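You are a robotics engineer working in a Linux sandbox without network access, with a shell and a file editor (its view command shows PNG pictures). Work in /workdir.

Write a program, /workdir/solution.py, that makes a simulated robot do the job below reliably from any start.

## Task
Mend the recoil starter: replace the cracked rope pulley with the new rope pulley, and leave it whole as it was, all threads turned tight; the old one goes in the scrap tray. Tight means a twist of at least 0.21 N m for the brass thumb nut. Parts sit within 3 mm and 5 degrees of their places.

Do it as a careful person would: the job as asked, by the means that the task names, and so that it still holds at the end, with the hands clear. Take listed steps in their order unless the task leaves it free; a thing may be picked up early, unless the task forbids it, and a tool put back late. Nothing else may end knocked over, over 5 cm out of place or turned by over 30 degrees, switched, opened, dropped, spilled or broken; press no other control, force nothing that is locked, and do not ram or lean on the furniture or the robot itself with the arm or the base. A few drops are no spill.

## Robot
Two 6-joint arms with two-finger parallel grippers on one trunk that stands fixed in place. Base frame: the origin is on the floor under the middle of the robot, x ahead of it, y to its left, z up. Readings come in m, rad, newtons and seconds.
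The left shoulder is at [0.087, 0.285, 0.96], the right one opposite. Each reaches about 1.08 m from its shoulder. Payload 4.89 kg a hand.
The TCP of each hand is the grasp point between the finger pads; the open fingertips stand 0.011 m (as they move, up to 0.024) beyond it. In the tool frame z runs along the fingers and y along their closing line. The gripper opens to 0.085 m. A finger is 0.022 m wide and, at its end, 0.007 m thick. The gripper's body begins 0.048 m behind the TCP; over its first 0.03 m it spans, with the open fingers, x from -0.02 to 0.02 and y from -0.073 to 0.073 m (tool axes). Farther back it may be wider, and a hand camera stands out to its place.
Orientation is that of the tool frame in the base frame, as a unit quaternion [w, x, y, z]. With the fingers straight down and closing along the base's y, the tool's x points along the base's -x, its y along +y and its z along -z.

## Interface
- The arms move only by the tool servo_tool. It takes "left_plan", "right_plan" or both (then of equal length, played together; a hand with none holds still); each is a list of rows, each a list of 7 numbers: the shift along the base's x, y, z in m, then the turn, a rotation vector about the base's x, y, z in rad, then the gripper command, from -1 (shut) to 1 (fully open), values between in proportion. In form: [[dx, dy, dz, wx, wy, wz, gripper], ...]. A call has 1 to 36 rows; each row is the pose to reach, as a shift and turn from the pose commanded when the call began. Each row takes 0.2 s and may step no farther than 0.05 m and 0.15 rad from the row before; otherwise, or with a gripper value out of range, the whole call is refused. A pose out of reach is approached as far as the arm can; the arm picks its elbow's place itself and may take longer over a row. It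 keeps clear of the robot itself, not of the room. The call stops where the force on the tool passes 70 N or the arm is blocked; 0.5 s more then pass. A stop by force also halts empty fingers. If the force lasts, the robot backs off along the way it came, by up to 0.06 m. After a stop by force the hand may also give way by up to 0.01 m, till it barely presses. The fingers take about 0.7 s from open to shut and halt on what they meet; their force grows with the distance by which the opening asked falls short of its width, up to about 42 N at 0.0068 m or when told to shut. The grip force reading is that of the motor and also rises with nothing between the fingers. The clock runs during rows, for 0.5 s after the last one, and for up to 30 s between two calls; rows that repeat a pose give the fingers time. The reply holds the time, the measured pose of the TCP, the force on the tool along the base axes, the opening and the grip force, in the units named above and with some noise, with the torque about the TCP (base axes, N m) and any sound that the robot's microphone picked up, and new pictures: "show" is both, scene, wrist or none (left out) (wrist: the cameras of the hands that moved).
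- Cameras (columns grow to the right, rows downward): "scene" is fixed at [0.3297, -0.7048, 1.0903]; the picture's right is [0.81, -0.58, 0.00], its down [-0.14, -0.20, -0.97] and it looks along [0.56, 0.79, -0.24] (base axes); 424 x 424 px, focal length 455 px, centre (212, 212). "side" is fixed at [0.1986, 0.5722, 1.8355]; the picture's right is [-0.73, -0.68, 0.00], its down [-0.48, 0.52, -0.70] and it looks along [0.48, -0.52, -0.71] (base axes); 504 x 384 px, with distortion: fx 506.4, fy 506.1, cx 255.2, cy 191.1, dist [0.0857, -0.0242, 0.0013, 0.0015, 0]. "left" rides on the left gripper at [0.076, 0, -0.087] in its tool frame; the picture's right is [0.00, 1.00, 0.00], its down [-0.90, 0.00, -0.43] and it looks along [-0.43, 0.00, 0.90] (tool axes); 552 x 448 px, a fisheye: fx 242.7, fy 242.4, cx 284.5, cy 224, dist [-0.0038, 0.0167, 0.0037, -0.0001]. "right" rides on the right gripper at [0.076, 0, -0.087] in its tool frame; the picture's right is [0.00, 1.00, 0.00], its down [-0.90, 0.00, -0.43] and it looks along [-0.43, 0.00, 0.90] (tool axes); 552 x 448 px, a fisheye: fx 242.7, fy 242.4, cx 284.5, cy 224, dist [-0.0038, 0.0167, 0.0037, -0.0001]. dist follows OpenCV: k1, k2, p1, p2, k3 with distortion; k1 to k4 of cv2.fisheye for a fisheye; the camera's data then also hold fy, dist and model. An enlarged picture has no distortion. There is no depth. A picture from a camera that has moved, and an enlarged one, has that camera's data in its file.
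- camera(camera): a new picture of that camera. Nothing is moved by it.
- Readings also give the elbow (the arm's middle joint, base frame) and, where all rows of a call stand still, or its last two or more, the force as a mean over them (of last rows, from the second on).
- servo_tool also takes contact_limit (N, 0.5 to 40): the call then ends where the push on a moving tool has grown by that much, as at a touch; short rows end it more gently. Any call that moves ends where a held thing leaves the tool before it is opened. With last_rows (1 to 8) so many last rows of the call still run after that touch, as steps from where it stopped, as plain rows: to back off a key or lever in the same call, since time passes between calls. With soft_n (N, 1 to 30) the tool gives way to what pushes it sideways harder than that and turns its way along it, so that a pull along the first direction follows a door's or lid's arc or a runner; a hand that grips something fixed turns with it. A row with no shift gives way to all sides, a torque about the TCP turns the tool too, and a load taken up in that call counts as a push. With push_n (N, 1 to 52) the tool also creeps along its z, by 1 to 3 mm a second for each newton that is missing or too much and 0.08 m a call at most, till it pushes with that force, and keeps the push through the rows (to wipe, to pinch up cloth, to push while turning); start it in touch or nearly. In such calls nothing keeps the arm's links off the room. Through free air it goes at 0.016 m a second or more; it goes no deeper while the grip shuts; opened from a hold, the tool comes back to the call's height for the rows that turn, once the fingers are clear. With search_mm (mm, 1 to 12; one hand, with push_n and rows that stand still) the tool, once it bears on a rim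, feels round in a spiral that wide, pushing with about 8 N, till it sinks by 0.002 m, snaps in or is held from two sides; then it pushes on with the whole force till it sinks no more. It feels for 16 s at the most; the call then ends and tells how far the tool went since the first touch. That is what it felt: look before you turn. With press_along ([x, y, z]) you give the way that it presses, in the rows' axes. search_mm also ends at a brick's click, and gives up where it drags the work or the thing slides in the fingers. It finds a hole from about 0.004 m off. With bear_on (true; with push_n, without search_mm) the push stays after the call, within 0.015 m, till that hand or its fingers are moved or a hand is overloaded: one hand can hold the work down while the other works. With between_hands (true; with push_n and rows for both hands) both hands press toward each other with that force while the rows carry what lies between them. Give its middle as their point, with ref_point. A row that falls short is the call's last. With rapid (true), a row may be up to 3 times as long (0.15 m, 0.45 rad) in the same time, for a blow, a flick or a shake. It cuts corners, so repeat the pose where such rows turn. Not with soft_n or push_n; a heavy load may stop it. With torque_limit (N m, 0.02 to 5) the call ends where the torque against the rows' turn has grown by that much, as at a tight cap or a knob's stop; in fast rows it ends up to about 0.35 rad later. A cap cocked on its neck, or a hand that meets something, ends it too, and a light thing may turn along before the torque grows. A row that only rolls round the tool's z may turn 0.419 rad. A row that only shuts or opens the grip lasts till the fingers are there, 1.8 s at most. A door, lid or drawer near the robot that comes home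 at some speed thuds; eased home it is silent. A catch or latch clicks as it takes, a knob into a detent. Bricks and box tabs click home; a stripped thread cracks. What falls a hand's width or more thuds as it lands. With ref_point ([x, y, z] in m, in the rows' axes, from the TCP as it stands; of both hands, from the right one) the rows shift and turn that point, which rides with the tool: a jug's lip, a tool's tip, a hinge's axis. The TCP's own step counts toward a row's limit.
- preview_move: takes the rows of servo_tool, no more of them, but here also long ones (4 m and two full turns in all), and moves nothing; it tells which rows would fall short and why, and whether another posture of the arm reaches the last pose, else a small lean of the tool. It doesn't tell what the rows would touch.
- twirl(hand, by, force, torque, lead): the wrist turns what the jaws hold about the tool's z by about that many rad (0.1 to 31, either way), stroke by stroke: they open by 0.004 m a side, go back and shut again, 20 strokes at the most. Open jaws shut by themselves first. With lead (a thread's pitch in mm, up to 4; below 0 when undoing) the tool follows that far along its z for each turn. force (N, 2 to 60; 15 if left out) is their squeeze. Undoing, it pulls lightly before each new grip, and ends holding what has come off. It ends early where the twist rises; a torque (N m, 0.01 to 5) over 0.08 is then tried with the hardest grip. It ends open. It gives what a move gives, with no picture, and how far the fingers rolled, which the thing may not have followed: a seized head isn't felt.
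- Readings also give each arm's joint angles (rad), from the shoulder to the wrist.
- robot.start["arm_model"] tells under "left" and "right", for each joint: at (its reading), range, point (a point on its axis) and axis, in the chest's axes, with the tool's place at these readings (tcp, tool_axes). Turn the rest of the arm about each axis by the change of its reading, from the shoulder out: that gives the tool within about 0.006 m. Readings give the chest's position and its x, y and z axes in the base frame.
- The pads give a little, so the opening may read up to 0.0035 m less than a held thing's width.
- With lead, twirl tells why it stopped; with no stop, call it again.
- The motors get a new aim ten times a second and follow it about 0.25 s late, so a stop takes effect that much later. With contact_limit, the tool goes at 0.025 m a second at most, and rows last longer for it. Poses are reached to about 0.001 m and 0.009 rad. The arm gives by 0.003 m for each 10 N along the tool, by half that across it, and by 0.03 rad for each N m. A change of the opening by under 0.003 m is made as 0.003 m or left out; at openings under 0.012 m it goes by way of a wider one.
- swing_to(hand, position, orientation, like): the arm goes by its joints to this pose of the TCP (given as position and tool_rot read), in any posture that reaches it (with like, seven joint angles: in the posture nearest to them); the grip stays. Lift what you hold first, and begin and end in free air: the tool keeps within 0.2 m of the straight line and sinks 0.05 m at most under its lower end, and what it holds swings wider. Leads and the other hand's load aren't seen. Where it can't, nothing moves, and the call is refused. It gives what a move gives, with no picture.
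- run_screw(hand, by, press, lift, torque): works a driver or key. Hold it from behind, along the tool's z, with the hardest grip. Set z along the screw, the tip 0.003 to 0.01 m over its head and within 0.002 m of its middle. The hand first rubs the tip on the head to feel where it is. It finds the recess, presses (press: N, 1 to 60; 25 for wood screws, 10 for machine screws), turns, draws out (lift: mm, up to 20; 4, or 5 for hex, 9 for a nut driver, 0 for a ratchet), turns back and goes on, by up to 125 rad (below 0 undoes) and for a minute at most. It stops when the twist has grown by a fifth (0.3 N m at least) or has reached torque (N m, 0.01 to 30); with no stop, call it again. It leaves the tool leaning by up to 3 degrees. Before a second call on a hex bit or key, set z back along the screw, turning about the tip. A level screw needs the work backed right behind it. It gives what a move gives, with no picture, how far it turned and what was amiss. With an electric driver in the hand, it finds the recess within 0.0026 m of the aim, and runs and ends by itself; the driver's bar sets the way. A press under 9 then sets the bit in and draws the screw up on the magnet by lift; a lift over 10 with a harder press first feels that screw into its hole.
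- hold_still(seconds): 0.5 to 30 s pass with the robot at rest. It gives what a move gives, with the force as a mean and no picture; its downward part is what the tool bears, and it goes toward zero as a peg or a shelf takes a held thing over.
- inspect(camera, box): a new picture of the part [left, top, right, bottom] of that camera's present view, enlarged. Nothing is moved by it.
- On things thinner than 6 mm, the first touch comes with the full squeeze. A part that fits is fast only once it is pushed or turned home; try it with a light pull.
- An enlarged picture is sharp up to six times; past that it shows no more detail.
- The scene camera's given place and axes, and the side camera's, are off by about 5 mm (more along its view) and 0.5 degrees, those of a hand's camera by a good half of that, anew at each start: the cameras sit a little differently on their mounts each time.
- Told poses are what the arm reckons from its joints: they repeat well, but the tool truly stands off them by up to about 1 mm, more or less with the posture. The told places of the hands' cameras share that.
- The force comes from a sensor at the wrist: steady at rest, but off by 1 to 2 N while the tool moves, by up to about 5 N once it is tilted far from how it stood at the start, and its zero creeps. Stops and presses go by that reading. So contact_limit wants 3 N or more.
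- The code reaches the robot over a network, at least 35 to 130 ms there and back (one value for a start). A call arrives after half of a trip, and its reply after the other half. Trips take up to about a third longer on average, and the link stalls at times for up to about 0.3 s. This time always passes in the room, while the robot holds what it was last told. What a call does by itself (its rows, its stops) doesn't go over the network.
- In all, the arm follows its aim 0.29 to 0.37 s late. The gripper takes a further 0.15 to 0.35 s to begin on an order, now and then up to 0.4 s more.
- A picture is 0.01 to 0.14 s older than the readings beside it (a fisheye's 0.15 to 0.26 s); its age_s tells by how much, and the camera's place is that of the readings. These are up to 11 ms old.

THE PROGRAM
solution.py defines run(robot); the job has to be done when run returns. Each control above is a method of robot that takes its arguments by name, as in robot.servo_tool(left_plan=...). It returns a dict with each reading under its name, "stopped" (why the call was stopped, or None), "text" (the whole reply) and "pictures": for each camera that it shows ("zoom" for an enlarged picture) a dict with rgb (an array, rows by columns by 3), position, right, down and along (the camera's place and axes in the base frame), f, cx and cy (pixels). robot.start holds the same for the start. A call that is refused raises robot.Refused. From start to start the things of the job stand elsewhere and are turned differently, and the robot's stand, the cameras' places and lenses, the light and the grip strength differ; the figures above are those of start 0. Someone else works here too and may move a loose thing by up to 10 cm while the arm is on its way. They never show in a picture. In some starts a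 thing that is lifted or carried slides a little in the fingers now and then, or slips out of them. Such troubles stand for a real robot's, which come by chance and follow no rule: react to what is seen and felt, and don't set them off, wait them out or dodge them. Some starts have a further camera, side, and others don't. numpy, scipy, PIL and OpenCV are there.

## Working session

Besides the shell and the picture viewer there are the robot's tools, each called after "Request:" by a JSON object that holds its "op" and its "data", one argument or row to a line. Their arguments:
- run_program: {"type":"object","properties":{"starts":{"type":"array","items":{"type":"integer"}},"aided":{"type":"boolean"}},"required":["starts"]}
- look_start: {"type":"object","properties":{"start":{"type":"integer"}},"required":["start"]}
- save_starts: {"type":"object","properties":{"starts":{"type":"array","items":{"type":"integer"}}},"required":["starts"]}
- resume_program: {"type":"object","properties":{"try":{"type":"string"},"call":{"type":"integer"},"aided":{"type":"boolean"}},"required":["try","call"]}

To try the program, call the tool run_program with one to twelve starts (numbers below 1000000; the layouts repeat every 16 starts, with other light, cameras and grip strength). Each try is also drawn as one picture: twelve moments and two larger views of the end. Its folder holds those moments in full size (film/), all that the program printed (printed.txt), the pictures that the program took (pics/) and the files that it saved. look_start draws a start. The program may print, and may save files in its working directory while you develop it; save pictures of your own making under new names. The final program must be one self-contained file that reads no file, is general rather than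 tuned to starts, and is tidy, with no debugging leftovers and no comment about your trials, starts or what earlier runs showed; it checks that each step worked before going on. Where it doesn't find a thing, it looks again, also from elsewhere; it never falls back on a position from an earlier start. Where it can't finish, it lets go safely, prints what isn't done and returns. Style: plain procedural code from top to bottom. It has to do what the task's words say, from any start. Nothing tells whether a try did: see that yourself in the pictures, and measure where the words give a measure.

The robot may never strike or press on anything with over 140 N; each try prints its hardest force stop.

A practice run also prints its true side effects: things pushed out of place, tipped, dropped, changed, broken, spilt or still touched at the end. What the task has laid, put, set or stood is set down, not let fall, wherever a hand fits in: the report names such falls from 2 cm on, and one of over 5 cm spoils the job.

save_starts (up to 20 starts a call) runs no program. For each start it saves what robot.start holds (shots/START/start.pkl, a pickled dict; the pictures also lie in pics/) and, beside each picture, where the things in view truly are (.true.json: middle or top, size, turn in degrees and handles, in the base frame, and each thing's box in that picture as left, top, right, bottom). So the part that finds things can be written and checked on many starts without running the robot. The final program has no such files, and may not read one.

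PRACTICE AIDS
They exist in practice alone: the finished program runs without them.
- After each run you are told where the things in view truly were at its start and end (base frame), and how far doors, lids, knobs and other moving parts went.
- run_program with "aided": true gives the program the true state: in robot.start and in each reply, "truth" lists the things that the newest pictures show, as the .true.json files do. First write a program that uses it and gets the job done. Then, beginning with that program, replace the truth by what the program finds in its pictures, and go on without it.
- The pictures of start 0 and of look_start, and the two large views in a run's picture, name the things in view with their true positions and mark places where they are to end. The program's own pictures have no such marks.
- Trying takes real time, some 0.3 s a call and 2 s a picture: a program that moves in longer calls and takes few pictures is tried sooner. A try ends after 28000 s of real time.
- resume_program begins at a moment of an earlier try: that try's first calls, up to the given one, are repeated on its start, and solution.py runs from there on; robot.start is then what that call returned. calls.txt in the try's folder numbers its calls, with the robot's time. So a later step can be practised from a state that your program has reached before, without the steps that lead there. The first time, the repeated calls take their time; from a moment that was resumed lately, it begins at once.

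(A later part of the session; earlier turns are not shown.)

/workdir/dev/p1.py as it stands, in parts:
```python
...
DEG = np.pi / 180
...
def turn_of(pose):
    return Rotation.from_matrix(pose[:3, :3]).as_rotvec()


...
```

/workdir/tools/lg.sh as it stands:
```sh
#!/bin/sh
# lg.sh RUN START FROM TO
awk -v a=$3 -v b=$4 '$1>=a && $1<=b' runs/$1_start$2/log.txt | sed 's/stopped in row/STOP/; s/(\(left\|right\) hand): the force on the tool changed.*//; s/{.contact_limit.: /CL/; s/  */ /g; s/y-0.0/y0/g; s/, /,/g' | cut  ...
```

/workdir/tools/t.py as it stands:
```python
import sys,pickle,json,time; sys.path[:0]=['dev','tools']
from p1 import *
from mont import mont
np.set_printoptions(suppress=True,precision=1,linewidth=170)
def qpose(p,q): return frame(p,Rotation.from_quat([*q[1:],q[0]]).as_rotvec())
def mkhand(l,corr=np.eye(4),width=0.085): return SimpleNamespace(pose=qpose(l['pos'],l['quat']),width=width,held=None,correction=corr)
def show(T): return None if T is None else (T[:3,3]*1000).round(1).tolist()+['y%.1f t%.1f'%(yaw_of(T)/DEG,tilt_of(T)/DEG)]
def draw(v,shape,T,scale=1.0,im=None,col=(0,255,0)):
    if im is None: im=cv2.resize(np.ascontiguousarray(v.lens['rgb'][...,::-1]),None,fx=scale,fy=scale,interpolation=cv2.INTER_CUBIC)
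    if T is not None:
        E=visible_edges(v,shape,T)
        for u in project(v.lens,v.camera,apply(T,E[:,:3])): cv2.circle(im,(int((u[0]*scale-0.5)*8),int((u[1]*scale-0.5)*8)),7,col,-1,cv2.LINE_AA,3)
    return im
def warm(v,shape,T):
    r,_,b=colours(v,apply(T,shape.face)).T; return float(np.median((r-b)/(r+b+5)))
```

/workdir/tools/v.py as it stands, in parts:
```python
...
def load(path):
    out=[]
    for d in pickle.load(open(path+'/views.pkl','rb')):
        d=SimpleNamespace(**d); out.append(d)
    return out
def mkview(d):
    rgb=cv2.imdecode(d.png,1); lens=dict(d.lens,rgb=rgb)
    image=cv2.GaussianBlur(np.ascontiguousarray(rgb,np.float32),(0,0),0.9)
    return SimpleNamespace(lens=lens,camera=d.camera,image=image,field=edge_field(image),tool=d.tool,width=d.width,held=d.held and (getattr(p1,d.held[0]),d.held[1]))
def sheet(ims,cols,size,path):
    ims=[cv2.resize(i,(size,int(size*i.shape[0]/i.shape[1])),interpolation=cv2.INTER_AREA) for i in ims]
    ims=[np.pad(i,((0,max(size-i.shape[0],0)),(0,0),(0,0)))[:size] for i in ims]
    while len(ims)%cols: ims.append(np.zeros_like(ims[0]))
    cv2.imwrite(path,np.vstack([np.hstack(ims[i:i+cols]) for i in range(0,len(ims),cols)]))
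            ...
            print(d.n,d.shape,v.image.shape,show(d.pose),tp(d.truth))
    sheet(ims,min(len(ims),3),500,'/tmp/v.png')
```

```bash
cd /workdir && for s in 5 7 9; do echo "== $s"; n=$(grep "persist  lay" runs/019_start$s/log.txt | awk '{print $1}'); tools/lg.sh 019 $s $((n+9)) $((n+24)); done; echo; tools/lg.sh 019 7 355 362
```

```text
== 5
160 287.6 locate OLD_PULLEY guess (906.1 241.1 766.5 y-0.4 t0.0) -> (906.2 240.8 766.5 y-0.3 t0.0) s0.71 true (905 240 766 y-90 t0)
161 289.3 . l (906.3 240.6 805.6 y-0.1 t0.1) w80.3 F [0.0,0.3,0.2] Tz 0.03 j0.05 
161 289.3 > close_on left cracked pulley
162 291.9 . l (906.2 240.6 805.8 y-0.5 t0.3) w58.0 F [-0.6,0.0,1.0] Tz 0.04 j0.04 
163 293.7 . l (906.2 240.6 876.8 y-0.5 t0.3) w58.0 F [-0.1,0.1,-1.3] Tz 0.0 j0.04 
164 296.2 . l (840.5 36.0 876.8 y-0.5 t0.3) w58.0 F [0.5,0.2,-1.2] Tz 0.03 j0.29 
165 296.2 locate TRAY guess (840.6 36.2 751.2 y-11.2 t0.0) -> (846.5 34.5 751.2 y-11.6 t0.0) s0.56 true (848 48 746 y-12 t0)
165 296.2 > lower_onto left 
166 296.2 locate OLD_PULLEY guess (840.5 36.2 837.5 y-0.3 t0.0) -> (840.5 36.6 837.5 y-0.4 t0.0) s0.79 true (840 36 837 y-90 t0)
167 298.0 . l (846.7 34.3 876.4 y0.1 t0.3) w58.0 F [-0.2,0.2,-1.3] Tz 0.0 j0.30 
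168 301.9 . l (846.8 33.8 811.6 y0.1 t0.3) w58.0 F [-0.2,0.6,-0.5] Tz 0.01 j0.30 CL3.0} STOP 16 
169 303.0 . l (846.8 33.9 811.5 y0.1 t0.5) w58.0 F [-0.3,-0.1,0.0] Tz 0.04 j0.30 CL3.0} STOP 3 
169 303.0 > free_hands 
169 303.0 > park left
170 304.8 . l (846.7 34.2 877.5 y0.1 t0.3) w58.0 F [0.2,-0.2,-1.6] Tz 0.01 j0.30 
171 308.1 . l (745.3 381.9 877.2 y0.1 t0.3) w58.0 F [0.3,0.0,-1.1] Tz 0.01 j-0.14 
171 308.1 > lower_onto left 
172 308.1 locate OLD_PULLEY guess (745.3 382.5 837.9 y0.2 t0.0) -> (745.3 382.5 837.9 y0.2 t0.0) s0.80 true (744 382 838 y-90 t0)
173 309.7 . l (745.3 381.8 877.1 y0.1 t0.3) w58.0 F [0.3,0.0,-0.9] Tz 0.0 j-0.14 
174 314.4 . l (746.0 381.6 787.9 y0.1 t0.3) w58.0 F [-0.1,0.2,-0.8] Tz 0.03 j-0.14 CL3.0} 
175 316.5 . l (746.2 381.6 779.4 y-0.3 t0.3) w58.0 F [-0.3,0.2,1.0] Tz 0.02 j-0.15 CL3.0} STOP 8 
175 316.5 > release left 
== 7
159 281.8 locate OLD_PULLEY guess (856.3 189.5 765.9 y-0.4 t0.0) -> (856.4 188.8 765.9 y-0.5 t0.0) s0.67 true (856 190 766 y-90 t0)
160 283.4 . l (851.5 190.7 807.1 y-16.1 t20.1) w80.4 F [-0.3,0.8,0.1] Tz 0.0 j-0.17 
160 283.4 > close_on left cracked pulley
161 285.8 . l (851.4 190.7 807.1 y-16.6 t20.1) w56.4 F [-0.3,0.8,0.0] Tz 0.01 j-0.18 
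162 287.5 . l (851.1 190.6 879.5 y-16.6 t20.1) w56.4 F [0.3,0.6,-1.7] Tz -0.02 j-0.18 
163 290.0 . l (919.3 -37.6 879.5 y-28.0 t19.8) w56.4 F [0.1,1.3,-1.4] Tz -0.03 j-0.14 
164 290.0 locate TRAY guess (923.5 -40.1 757.2 y0.1 t0.0) -> (937.8 -37.6 757.2 y-5.3 t0.0) s0.58 true (942 -35 746 y-90 t0)
164 290.0 > lower_onto left 
165 290.0 locate OLD_PULLEY guess (923.6 -40.4 838.3 y-11.9 t0.3) -> (923.6 -39.8 838.3 y-12.0 t0.3) s0.68 true (923 -39 838 y-101 t0)
166 291.9 . l (933.4 -35.1 879.3 y-27.5 t20.3) w56.4 F [-0.7,0.6,-1.3] Tz 0.02 j-0.14 
167 295.8 . l (933.1 -35.4 814.1 y-27.5 t20.3) w56.4 F [-0.1,0.8,-0.7] Tz 0.02 j-0.14 CL3.0} 
168 299.1 . l (933.1 -35.2 792.6 y-27.5 t19.8) w56.4 F [0.0,0.7,-0.6] Tz 0.01 j-0.14 CL3.0} 
168 299.1 > free_hands 
168 299.1 > park left
169 300.6 . l (933.2 -35.2 826.8 y-27.5 t19.8) w56.4 F [0.1,0.7,-1.7] Tz 0.0 j-0.14 
170 304.7 . l (906.5 463.0 826.3 y2.7 t19.9) w56.4 F [0.0,0.1,-1.8] Tz 0.02 j-0.17 
170 304.7 > lower_onto left 
171 304.7 locate OLD_PULLEY guess (911.4 463.6 785.1 y18.7 t0.4) -> (911.6 463.3 785.1 y18.8 t0.4) s0.68 true (911 464 785 y-71 t0)
172 306.3 . l (906.6 463.1 826.4 y2.7 t20.3) w56.4 F [0.0,0.3,-1.3] Tz 0.02 j-0.17 
173 309.0 . l (906.1 463.1 789.4 y2.7 t20.3) w56.4 F [-0.2,0.4,-1.3] Tz 0.03 j-0.17 CL3.0} 
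174 311.1 . l (906.5 463.4 781.3 y2.7 t20.3) w56.4 F [0.6,0.7,0.5] Tz 0.02 j-0.17 CL3.0} STOP 8 
174 311.1 > release left 
== 9
160 279.2 locate OLD_PULLEY guess (855.4 141.0 765.3 y0 t0.0) -> (855.2 141.2 765.3 y0.0 t0.0) s0.79 true (855 140 766 y-90 t0)
161 280.8 . l (855.7 140.8 804.0 y0.3 t0.1) w80.4 F [-0.2,0.0,0.3] Tz 0.02 j0.18 
161 280.8 > close_on left cracked pulley
162 283.1 . l (855.4 140.7 804.1 y0.3 t0.1) w58.0 F [-0.3,0.4,0.8] Tz 0.0 j0.18 
163 284.8 . l (855.1 141.1 876.1 y0.3 t0.1) w58.0 F [-0.1,-0.2,-1.0] Tz 0.0 j0.18 
164 287.5 . l (774.0 -91.0 875.8 y-0.1 t0.4) w58.0 F [-0.4,-0.1,-0.5] Tz 0.01 j0.46 
165 287.5 locate TRAY guess (773.9 -90.5 749.1 y81.5 t0.0) -> (779.5 -92.0 745.9 y81.5 t0.0) s0.91 true (779 -93 746 y-99 t0)
165 287.5 > lower_onto left 
166 287.5 locate OLD_PULLEY guess (773.7 -90.8 837.0 y-0.4 t0.5) -> (774.1 -90.8 837.0 y-0.5 t0.5) s0.79 true (774 -91 837 y-91 t0)
167 289.3 . l (778.9 -92.6 875.5 y-0.1 t0.2) w58.0 F [-0.4,0.2,-0.6] Tz 0.02 j0.47 
168 293.6 . l (779.5 -92.6 800.8 y-0.1 t0.2) w58.0 F [-0.5,0.2,-0.5] Tz 0.02 j0.47 CL3.0} 
169 296.0 . l (779.4 -92.9 788.4 y-0.2 t0.1) w58.0 F [-0.3,0.3,1.0] Tz 0.0 j0.46 CL3.0} STOP 9 
169 296.0 > release left 
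170 297.7 . l (779.4 -93.0 788.4 y-0.2 t0.1) w80.0 F [0.2,-0.2,0.6] Tz 0.02 j0.46 
171 299.4 . l (778.6 -92.6 848.2 y0.3 t0.4) w80.0 F [-0.1,-0.1,0.2] Tz 0.01 j0.47 
172 299.4 locate OLD_PULLEY guess (779.6 -92.4 749.9 y-0.6 t0.0) -> (779.6 -92.5 749.9 y-0.5 t0.0) s0.92 true (779 -93 750 y-91 t0)
173 299.4 locate TRAY guess (779.5 -92.0 745.9 y81.5 t0.0) -> (779.6 -92.3 745.9 y81.6 t0.0) s0.90 true (779 -93 746 y-99 t0)
173 299.4 > persist fit the new pulley 
173 299.4 > hand_over new pulley right left
173 299.4 > map_bench 
174 303.0 . r (745.8 -209.1 994.8 y-0.1 t11.6) w85.2 F [-0.5,1.1,-0.3] Tz -0.02 j-0.12 

355 599.1 . l (867.1 355.7 767.3 y-0.1 t0.2) w45.2 F [0.0,-0.1,-0.7] Tz 0.01 j-0.09 
355 599.1 > close_on left thumb nut
356 601.5 . l (866.8 355.2 767.2 y-0.1 t0.4) w27.2 F [0.1,0.5,-0.7] Tz 0.01 j-0.09 
357 603.0 . l (866.8 355.0 811.9 y-0.1 t0.4) w27.2 F [0.3,-0.3,-1.8] Tz -0.01 j-0.09 
358 604.7 . l (866.7 355.1 864.9 y-0.1 t0.4) w27.2 F [0.1,-0.3,-1.4] Tz 0.0 j-0.09 
359 606.8 . l (855.6 189.2 864.2 y-0.1 t0.4) w27.2 F [0.3,0.1,-1.5] Tz 0.0 j0.12 
360 606.8 locate HOUSING guess (856.1 189.5 745.9 y-0.3 t0.0) -> (856.2 189.3 745.9 y-0.2 t0.0) s0.94 true (855 190 746 y-90 t0)
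361 606.8 locate NUT guess (855.8 189.3 838.0 y171.9 t0.0) -> (857.3 189.2 836.8 y171.9 t0.0) s0.67 true (857 190 837 y-104 t0)
361 606.8 ! TROUBLE start_thread it sits askew in the fingers
361 606.8 > free_hands 
361 606.8 > park left
362 608.7 . l (855.8 189.4 865.4 y-0.1 t0.4) w27.2 F [0.0,-0.3,-1.5] Tz 0.0 j0.12 
```

```bash
cd /workdir && export OMP_NUM_THREADS=1; tools/lg.sh 019 9 235 275 | grep -v "^[0-9 .]* \. " | cut -c1-150; cat > tools/vv.py <<'EOF'
import sys; sys.path[:0]=['dev','tools']
from v import *
ims=[]
for a in sys.argv[2:]:
    s,ns=a.split(':'); D=load('runs/%s_start%s'%(sys.argv[1],s))
    for n in map(int,ns.split(',')):
        for d in [d for d in D if d.n==n][:1]:
            v=mkview(d); sh=getattr(p1,d.shape); sc=500/v.image.shape[1]
            im=draw(v,sh,d.pose if d.pose is not None else d.guess,sc,col=(0,255,0) if d.pose is not None else (0,0,255))
            cv2.putText(im,'s%s %d %s'%(s,d.n,d.shape),(5,18),0,0.55,(255,255,0),1); ims.append(im)
sheet(ims,min(len(ims),3),500,'/tmp/v.png')
EOF
grep "locate TRAY" runs/019_start*/log.txt | sed 's/  */ /g; s/runs.019_//; s/.log.txt//' | cut -c1-140 | awk 'NR%3==1' | head -14; python3 tools/vv.py 019 5:24,165 7:24,164 3:86,89
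```

```text
237 399.1 locate NEW_PULLEY guess (819.9 -290.8 753.7 y-28.8 t0.1) -> (819.7 -290.7 753.7 y-28.8 t0.1) s0.88 true (820 -293 746 y-119 t0)
244 411.4 locate NEW_PULLEY guess (820.1 -293.8 745.5 y-28.8 t0.0) -> (820.1 -293.7 745.5 y-28.8 t0.0) s0.90 true (820 -293 746 y-119 t0)
247 416.0 locate NEW_PULLEY guess (820.1 -293.7 745.5 y-28.8 t0.0) -> (820.0 -293.5 745.5 y-28.8 t0.0) s0.90 true (820 -293 746 y-119 t0)
248 417.6 > close_on right new pulley
249 419.3 > park right 
251 424.1 > lower_onto right 
252 424.1 locate NEW_PULLEY guess (679.8 46.7 785.0 y0.2 t0.1) -> (679.5 46.3 785.0 y0.1 t0.1) s0.82 true (679 47 786 y-90 t0)
255 430.4 > release right 
258 433.6 locate NEW_PULLEY guess (680.0 47.1 739.3 y-0.1 t0.0) -> (680.0 47.1 739.3 y0.1 t0.0) s0.85 true (680 48 740 y-90 t0)
260 440.0 > reach_for left new pulley 
263 445.0 locate NEW_PULLEY guess (680.0 47.1 739.3 y0.1 t0.0) -> (679.9 48.3 739.3 y0.0 t0.0) s0.85 true (680 48 740 y-90 t0)
266 449.7 locate NEW_PULLEY guess (679.9 48.3 739.3 y0.0 t0.0) -> (680.0 48.4 739.3 y0.0 t0.0) s0.82 true (680 48 740 y-90 t0)
267 451.3 > close_on left new pulley
272 458.5 locate HOUSING guess (855.7 140.9 745.3 y0.1 t0.0) -> (855.7 141.0 745.3 y0.5 t0.0) s0.88 true (855 140 746 y-90 t0)
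272 458.5 > slide_on left 
273 458.5 locate NEW_PULLEY guess (855.7 140.9 837.6 y0.0 t0.0) -> (855.7 141.4 836.9 y0.1 t0.0) s0.81 true (855 141 838 y-90 t0)
start1: 24 35.0 locate TRAY guess (850.0 -100.0 745.7 y-0.0 t0.0) -> (880.1 -52.4 745.7 y-1.2 t0.0) s0.84 true (895 -51 746 y89 t0)
start1:174 305.1 locate TRAY guess (892.9 -49.8 745.7 y89.0 t0.0) -> (892.1 -50.2 745.7 y89.0 t0.0) s0.96 true (895 -51 746 y89 t0)
start10:172 313.8 locate TRAY guess (863.4 -30.6 746.3 y-90.0 t0.0) -> (863.9 -30.7 746.3 y-90.1 t0.0) s0.94 true (865 -30 746 y-90 t0)
start11:172 318.4 locate TRAY guess (826.3 -22.1 745.7 y41.0 t0.0) -> (826.2 -22.5 745.7 y40.9 t0.0) s0.77 true (825 -22 746 y41 t0)
start2:164 274.8 locate TRAY guess (858.6 86.6 745.8 y-19.3 t0.0) -> (863.7 80.3 745.8 y-18.8 t0.0) s0.88 true (862 81 746 y-19 t0)
start4: 62 100.8 locate TRAY guess (850.0 -100.0 746.0 y-0.0 t0.0) -> (847.9 36.6 740.9 y-59.5 t0.0) s0.97 true (843 38 746 y120 t0)
start5: 25 37.6 locate TRAY guess (850.0 -100.0 746.5 y-0.0 t0.0) -> (840.6 36.2 751.2 y-11.2 t0.0) s0.92 true (848 48 746 y-12 t0)
start5:194 342.3 locate TRAY guess (846.9 55.3 751.2 y-101.6 t0.0) -> (850.8 48.5 747.4 y-11.6 t0.0) s0.92 true (848 48 746 y-12 t0)
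start6:164 279.0 locate TRAY guess (866.3 25.0 751.1 y1.3 t0.0) -> (866.8 30.8 747.5 y1.1 t0.0) s0.77 true (865 31 746 y-179 t0)
start7:164 290.0 locate TRAY guess (923.5 -40.1 757.2 y0.1 t0.0) -> (937.8 -37.6 757.2 y-5.3 t0.0) s0.58 true (942 -35 746 y-90 t0)
start8: 24 34.5 locate TRAY guess (850.0 -100.0 745.7 y-0.0 t0.0) -> (779.7 29.1 745.7 y32.8 t0.0) s0.94 true (779 31 746 y-147 t0)
start9: 25 35.7 locate TRAY guess (850.0 -100.0 745.3 y-0.0 t0.0) -> (773.9 -90.5 749.1 y81.5 t0.0) s0.96 true (779 -93 746 y-99 t0)
```

View /tmp/v.png

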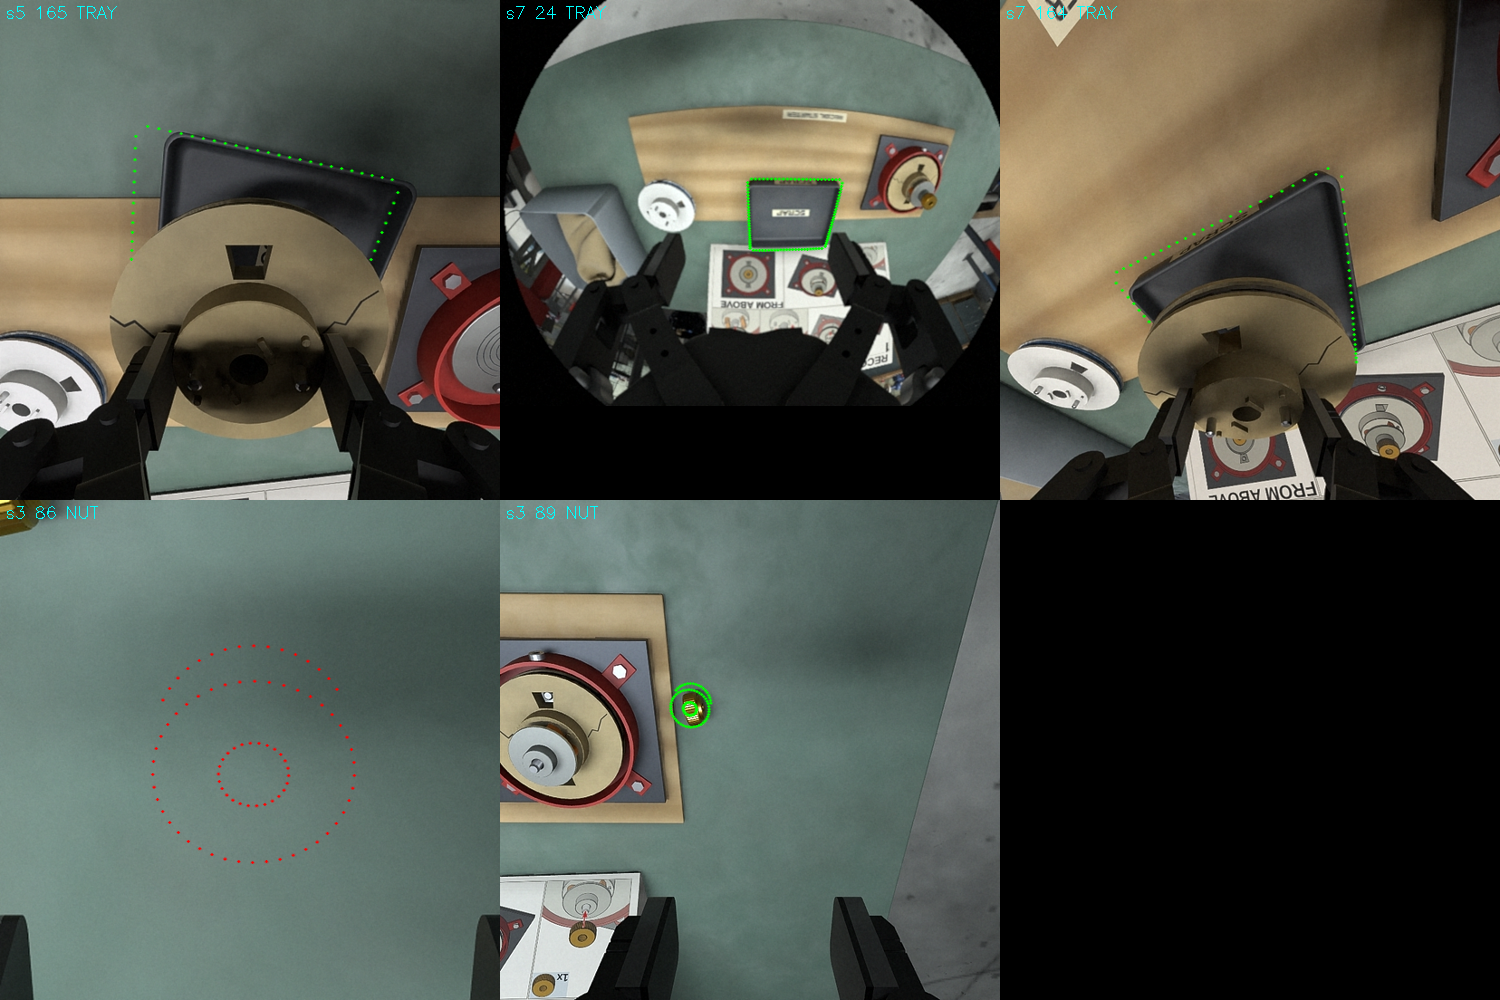

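```bash
cd /workdir && export OMP_NUM_THREADS=1; tools/lg.sh 019 9 249 251 | grep "\. r"; cat > tools/slides.py <<'EOF'
import sys,glob; sys.path[:0]=['dev','tools']
from v import *
for p in sorted(glob.glob('runs/%s_start*'%sys.argv[1])):
    out=[]
    for d in load(p):
        if d.held and d.held[0]==d.shape:
            if d.pose is None: out.append('%d %s None'%(d.n,d.shape)); continue
            a,b=inv(d.tool)@d.guess,inv(d.tool)@d.pose; s=(b[:3,3]-a[:3,3])*1000; r=turn_of(b@inv(a))/DEG
            if abs(s[[0,2]]).max()>1.2 or norm(r)>2.5: out.append('%d %s %s %s'%(d.n,d.shape,s.round(1),r.round(0)))
    print(p[9:],'; '.join(out))
EOF
python3 tools/slides.py 019; for d in runs/019_start*; do echo -n "$(basename $d | cut -c5-) tries:"; awk '/> slide_on/{f=1;n=0} f&&/locate/{n++} f&&/> release|TROUBLE/{printf " %d",n; f=0}' $d/log.txt; echo -n "  Tz:"; awk '/> tighten/{f=1} f&&/> release/{f=0} f&&/Tz/{for(i=1;i<=NF;i++) if($i=="Tz") printf " %s",$(i+1)}' $d/log.txt | cut -d' ' -f6-; echo; done | grep -v '^$'
```

```text
249 419.3 . r (819.8 -293.5 784.1 y-29.0 t0.2) w58.0 F [-0.6,0.7,0.7] Tz 0.03 j-0.50 
250 420.8 . r (820.5 -293.7 823.7 y-29.0 t0.2) w58.0 F [-0.7,1.3,-1.9] Tz -0.01 j-0.50 
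251 424.1 . r (679.6 46.5 823.6 y0 t0.2) w58.0 F [-0.2,0.9,-1.3] Tz 0.02 j-0.47 
start1 271 PAWL [-1.2  0.3 -0. ] [-0. -0. -0.]
start10 
start11 
start15 82 NUT [-0.9  0.   2.9] [-0.  0. -0.]
start2 284 PAWL [ 1.4 -0.6  0. ] [ 0. -0. -0.]
start3 
start4 
start5 123 PAWL [-1.9  0.7  1.2] [ 0.  0. -1.]
start6 
start7 144 PAWL [-1.3 -0.6 -0. ] [ 0.  0. -2.]; 361 NUT [-1.5 -0.2  1.3] [-0. -0. -0.]
start8 297 PAWL [-1.5  0.  -0. ] [-0. -0.  0.]
start9 324 PAWL [-1.4 -0.1  1.6] [-0.  4.  0.]
start1 tries: 1 1 1 1  Tz:0.18 0.17 0.22 0.23 0.26 0.35
start10 tries: 2 1 2 1  Tz:0.12 0.03 0.13 0.22 0.33 0.39
start11 tries: 1 1 3 1  Tz:0.18 0.18 0.22 0.19 0.28 0.32
start15 tries:  Tz:
start2 tries: 3 1 1 1  Tz:0.12 0.11 0.12 0.18 0.18 0.25 0.22 0.29 0.35
start3 tries:  Tz:
start4 tries: 1 1 1 1  Tz:0.12 0.16 0.19 0.17 0.2 0.18 0.32
start5 tries: 1 2 1 1  Tz:0.15 0.16 0.19 0.25 0.22 0.29 0.3 0.4
start6 tries: 1 1 1 1  Tz:0.07 0.09 0.09 0.1 0.13 0.16 0.16 0.18 0.22 0.25 0.28 0.38
start7 tries: 1 1 1 1  Tz:0.19 0.1 0.17 0.22 0.22 0.3 0.37
start8 tries: 1 1 2 1  Tz:0.12 0.21 0.29 0.27 0.34
start9 tries: 1 3 4 1  Tz:0.05 0.08 0.06 0.09 0.09 0.09 0.07 0.02 0.11 0.16 0.07 0.11 0.17 0.21 0.15 0.21 0.25 0.29 0.25 0.35 0.36
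```

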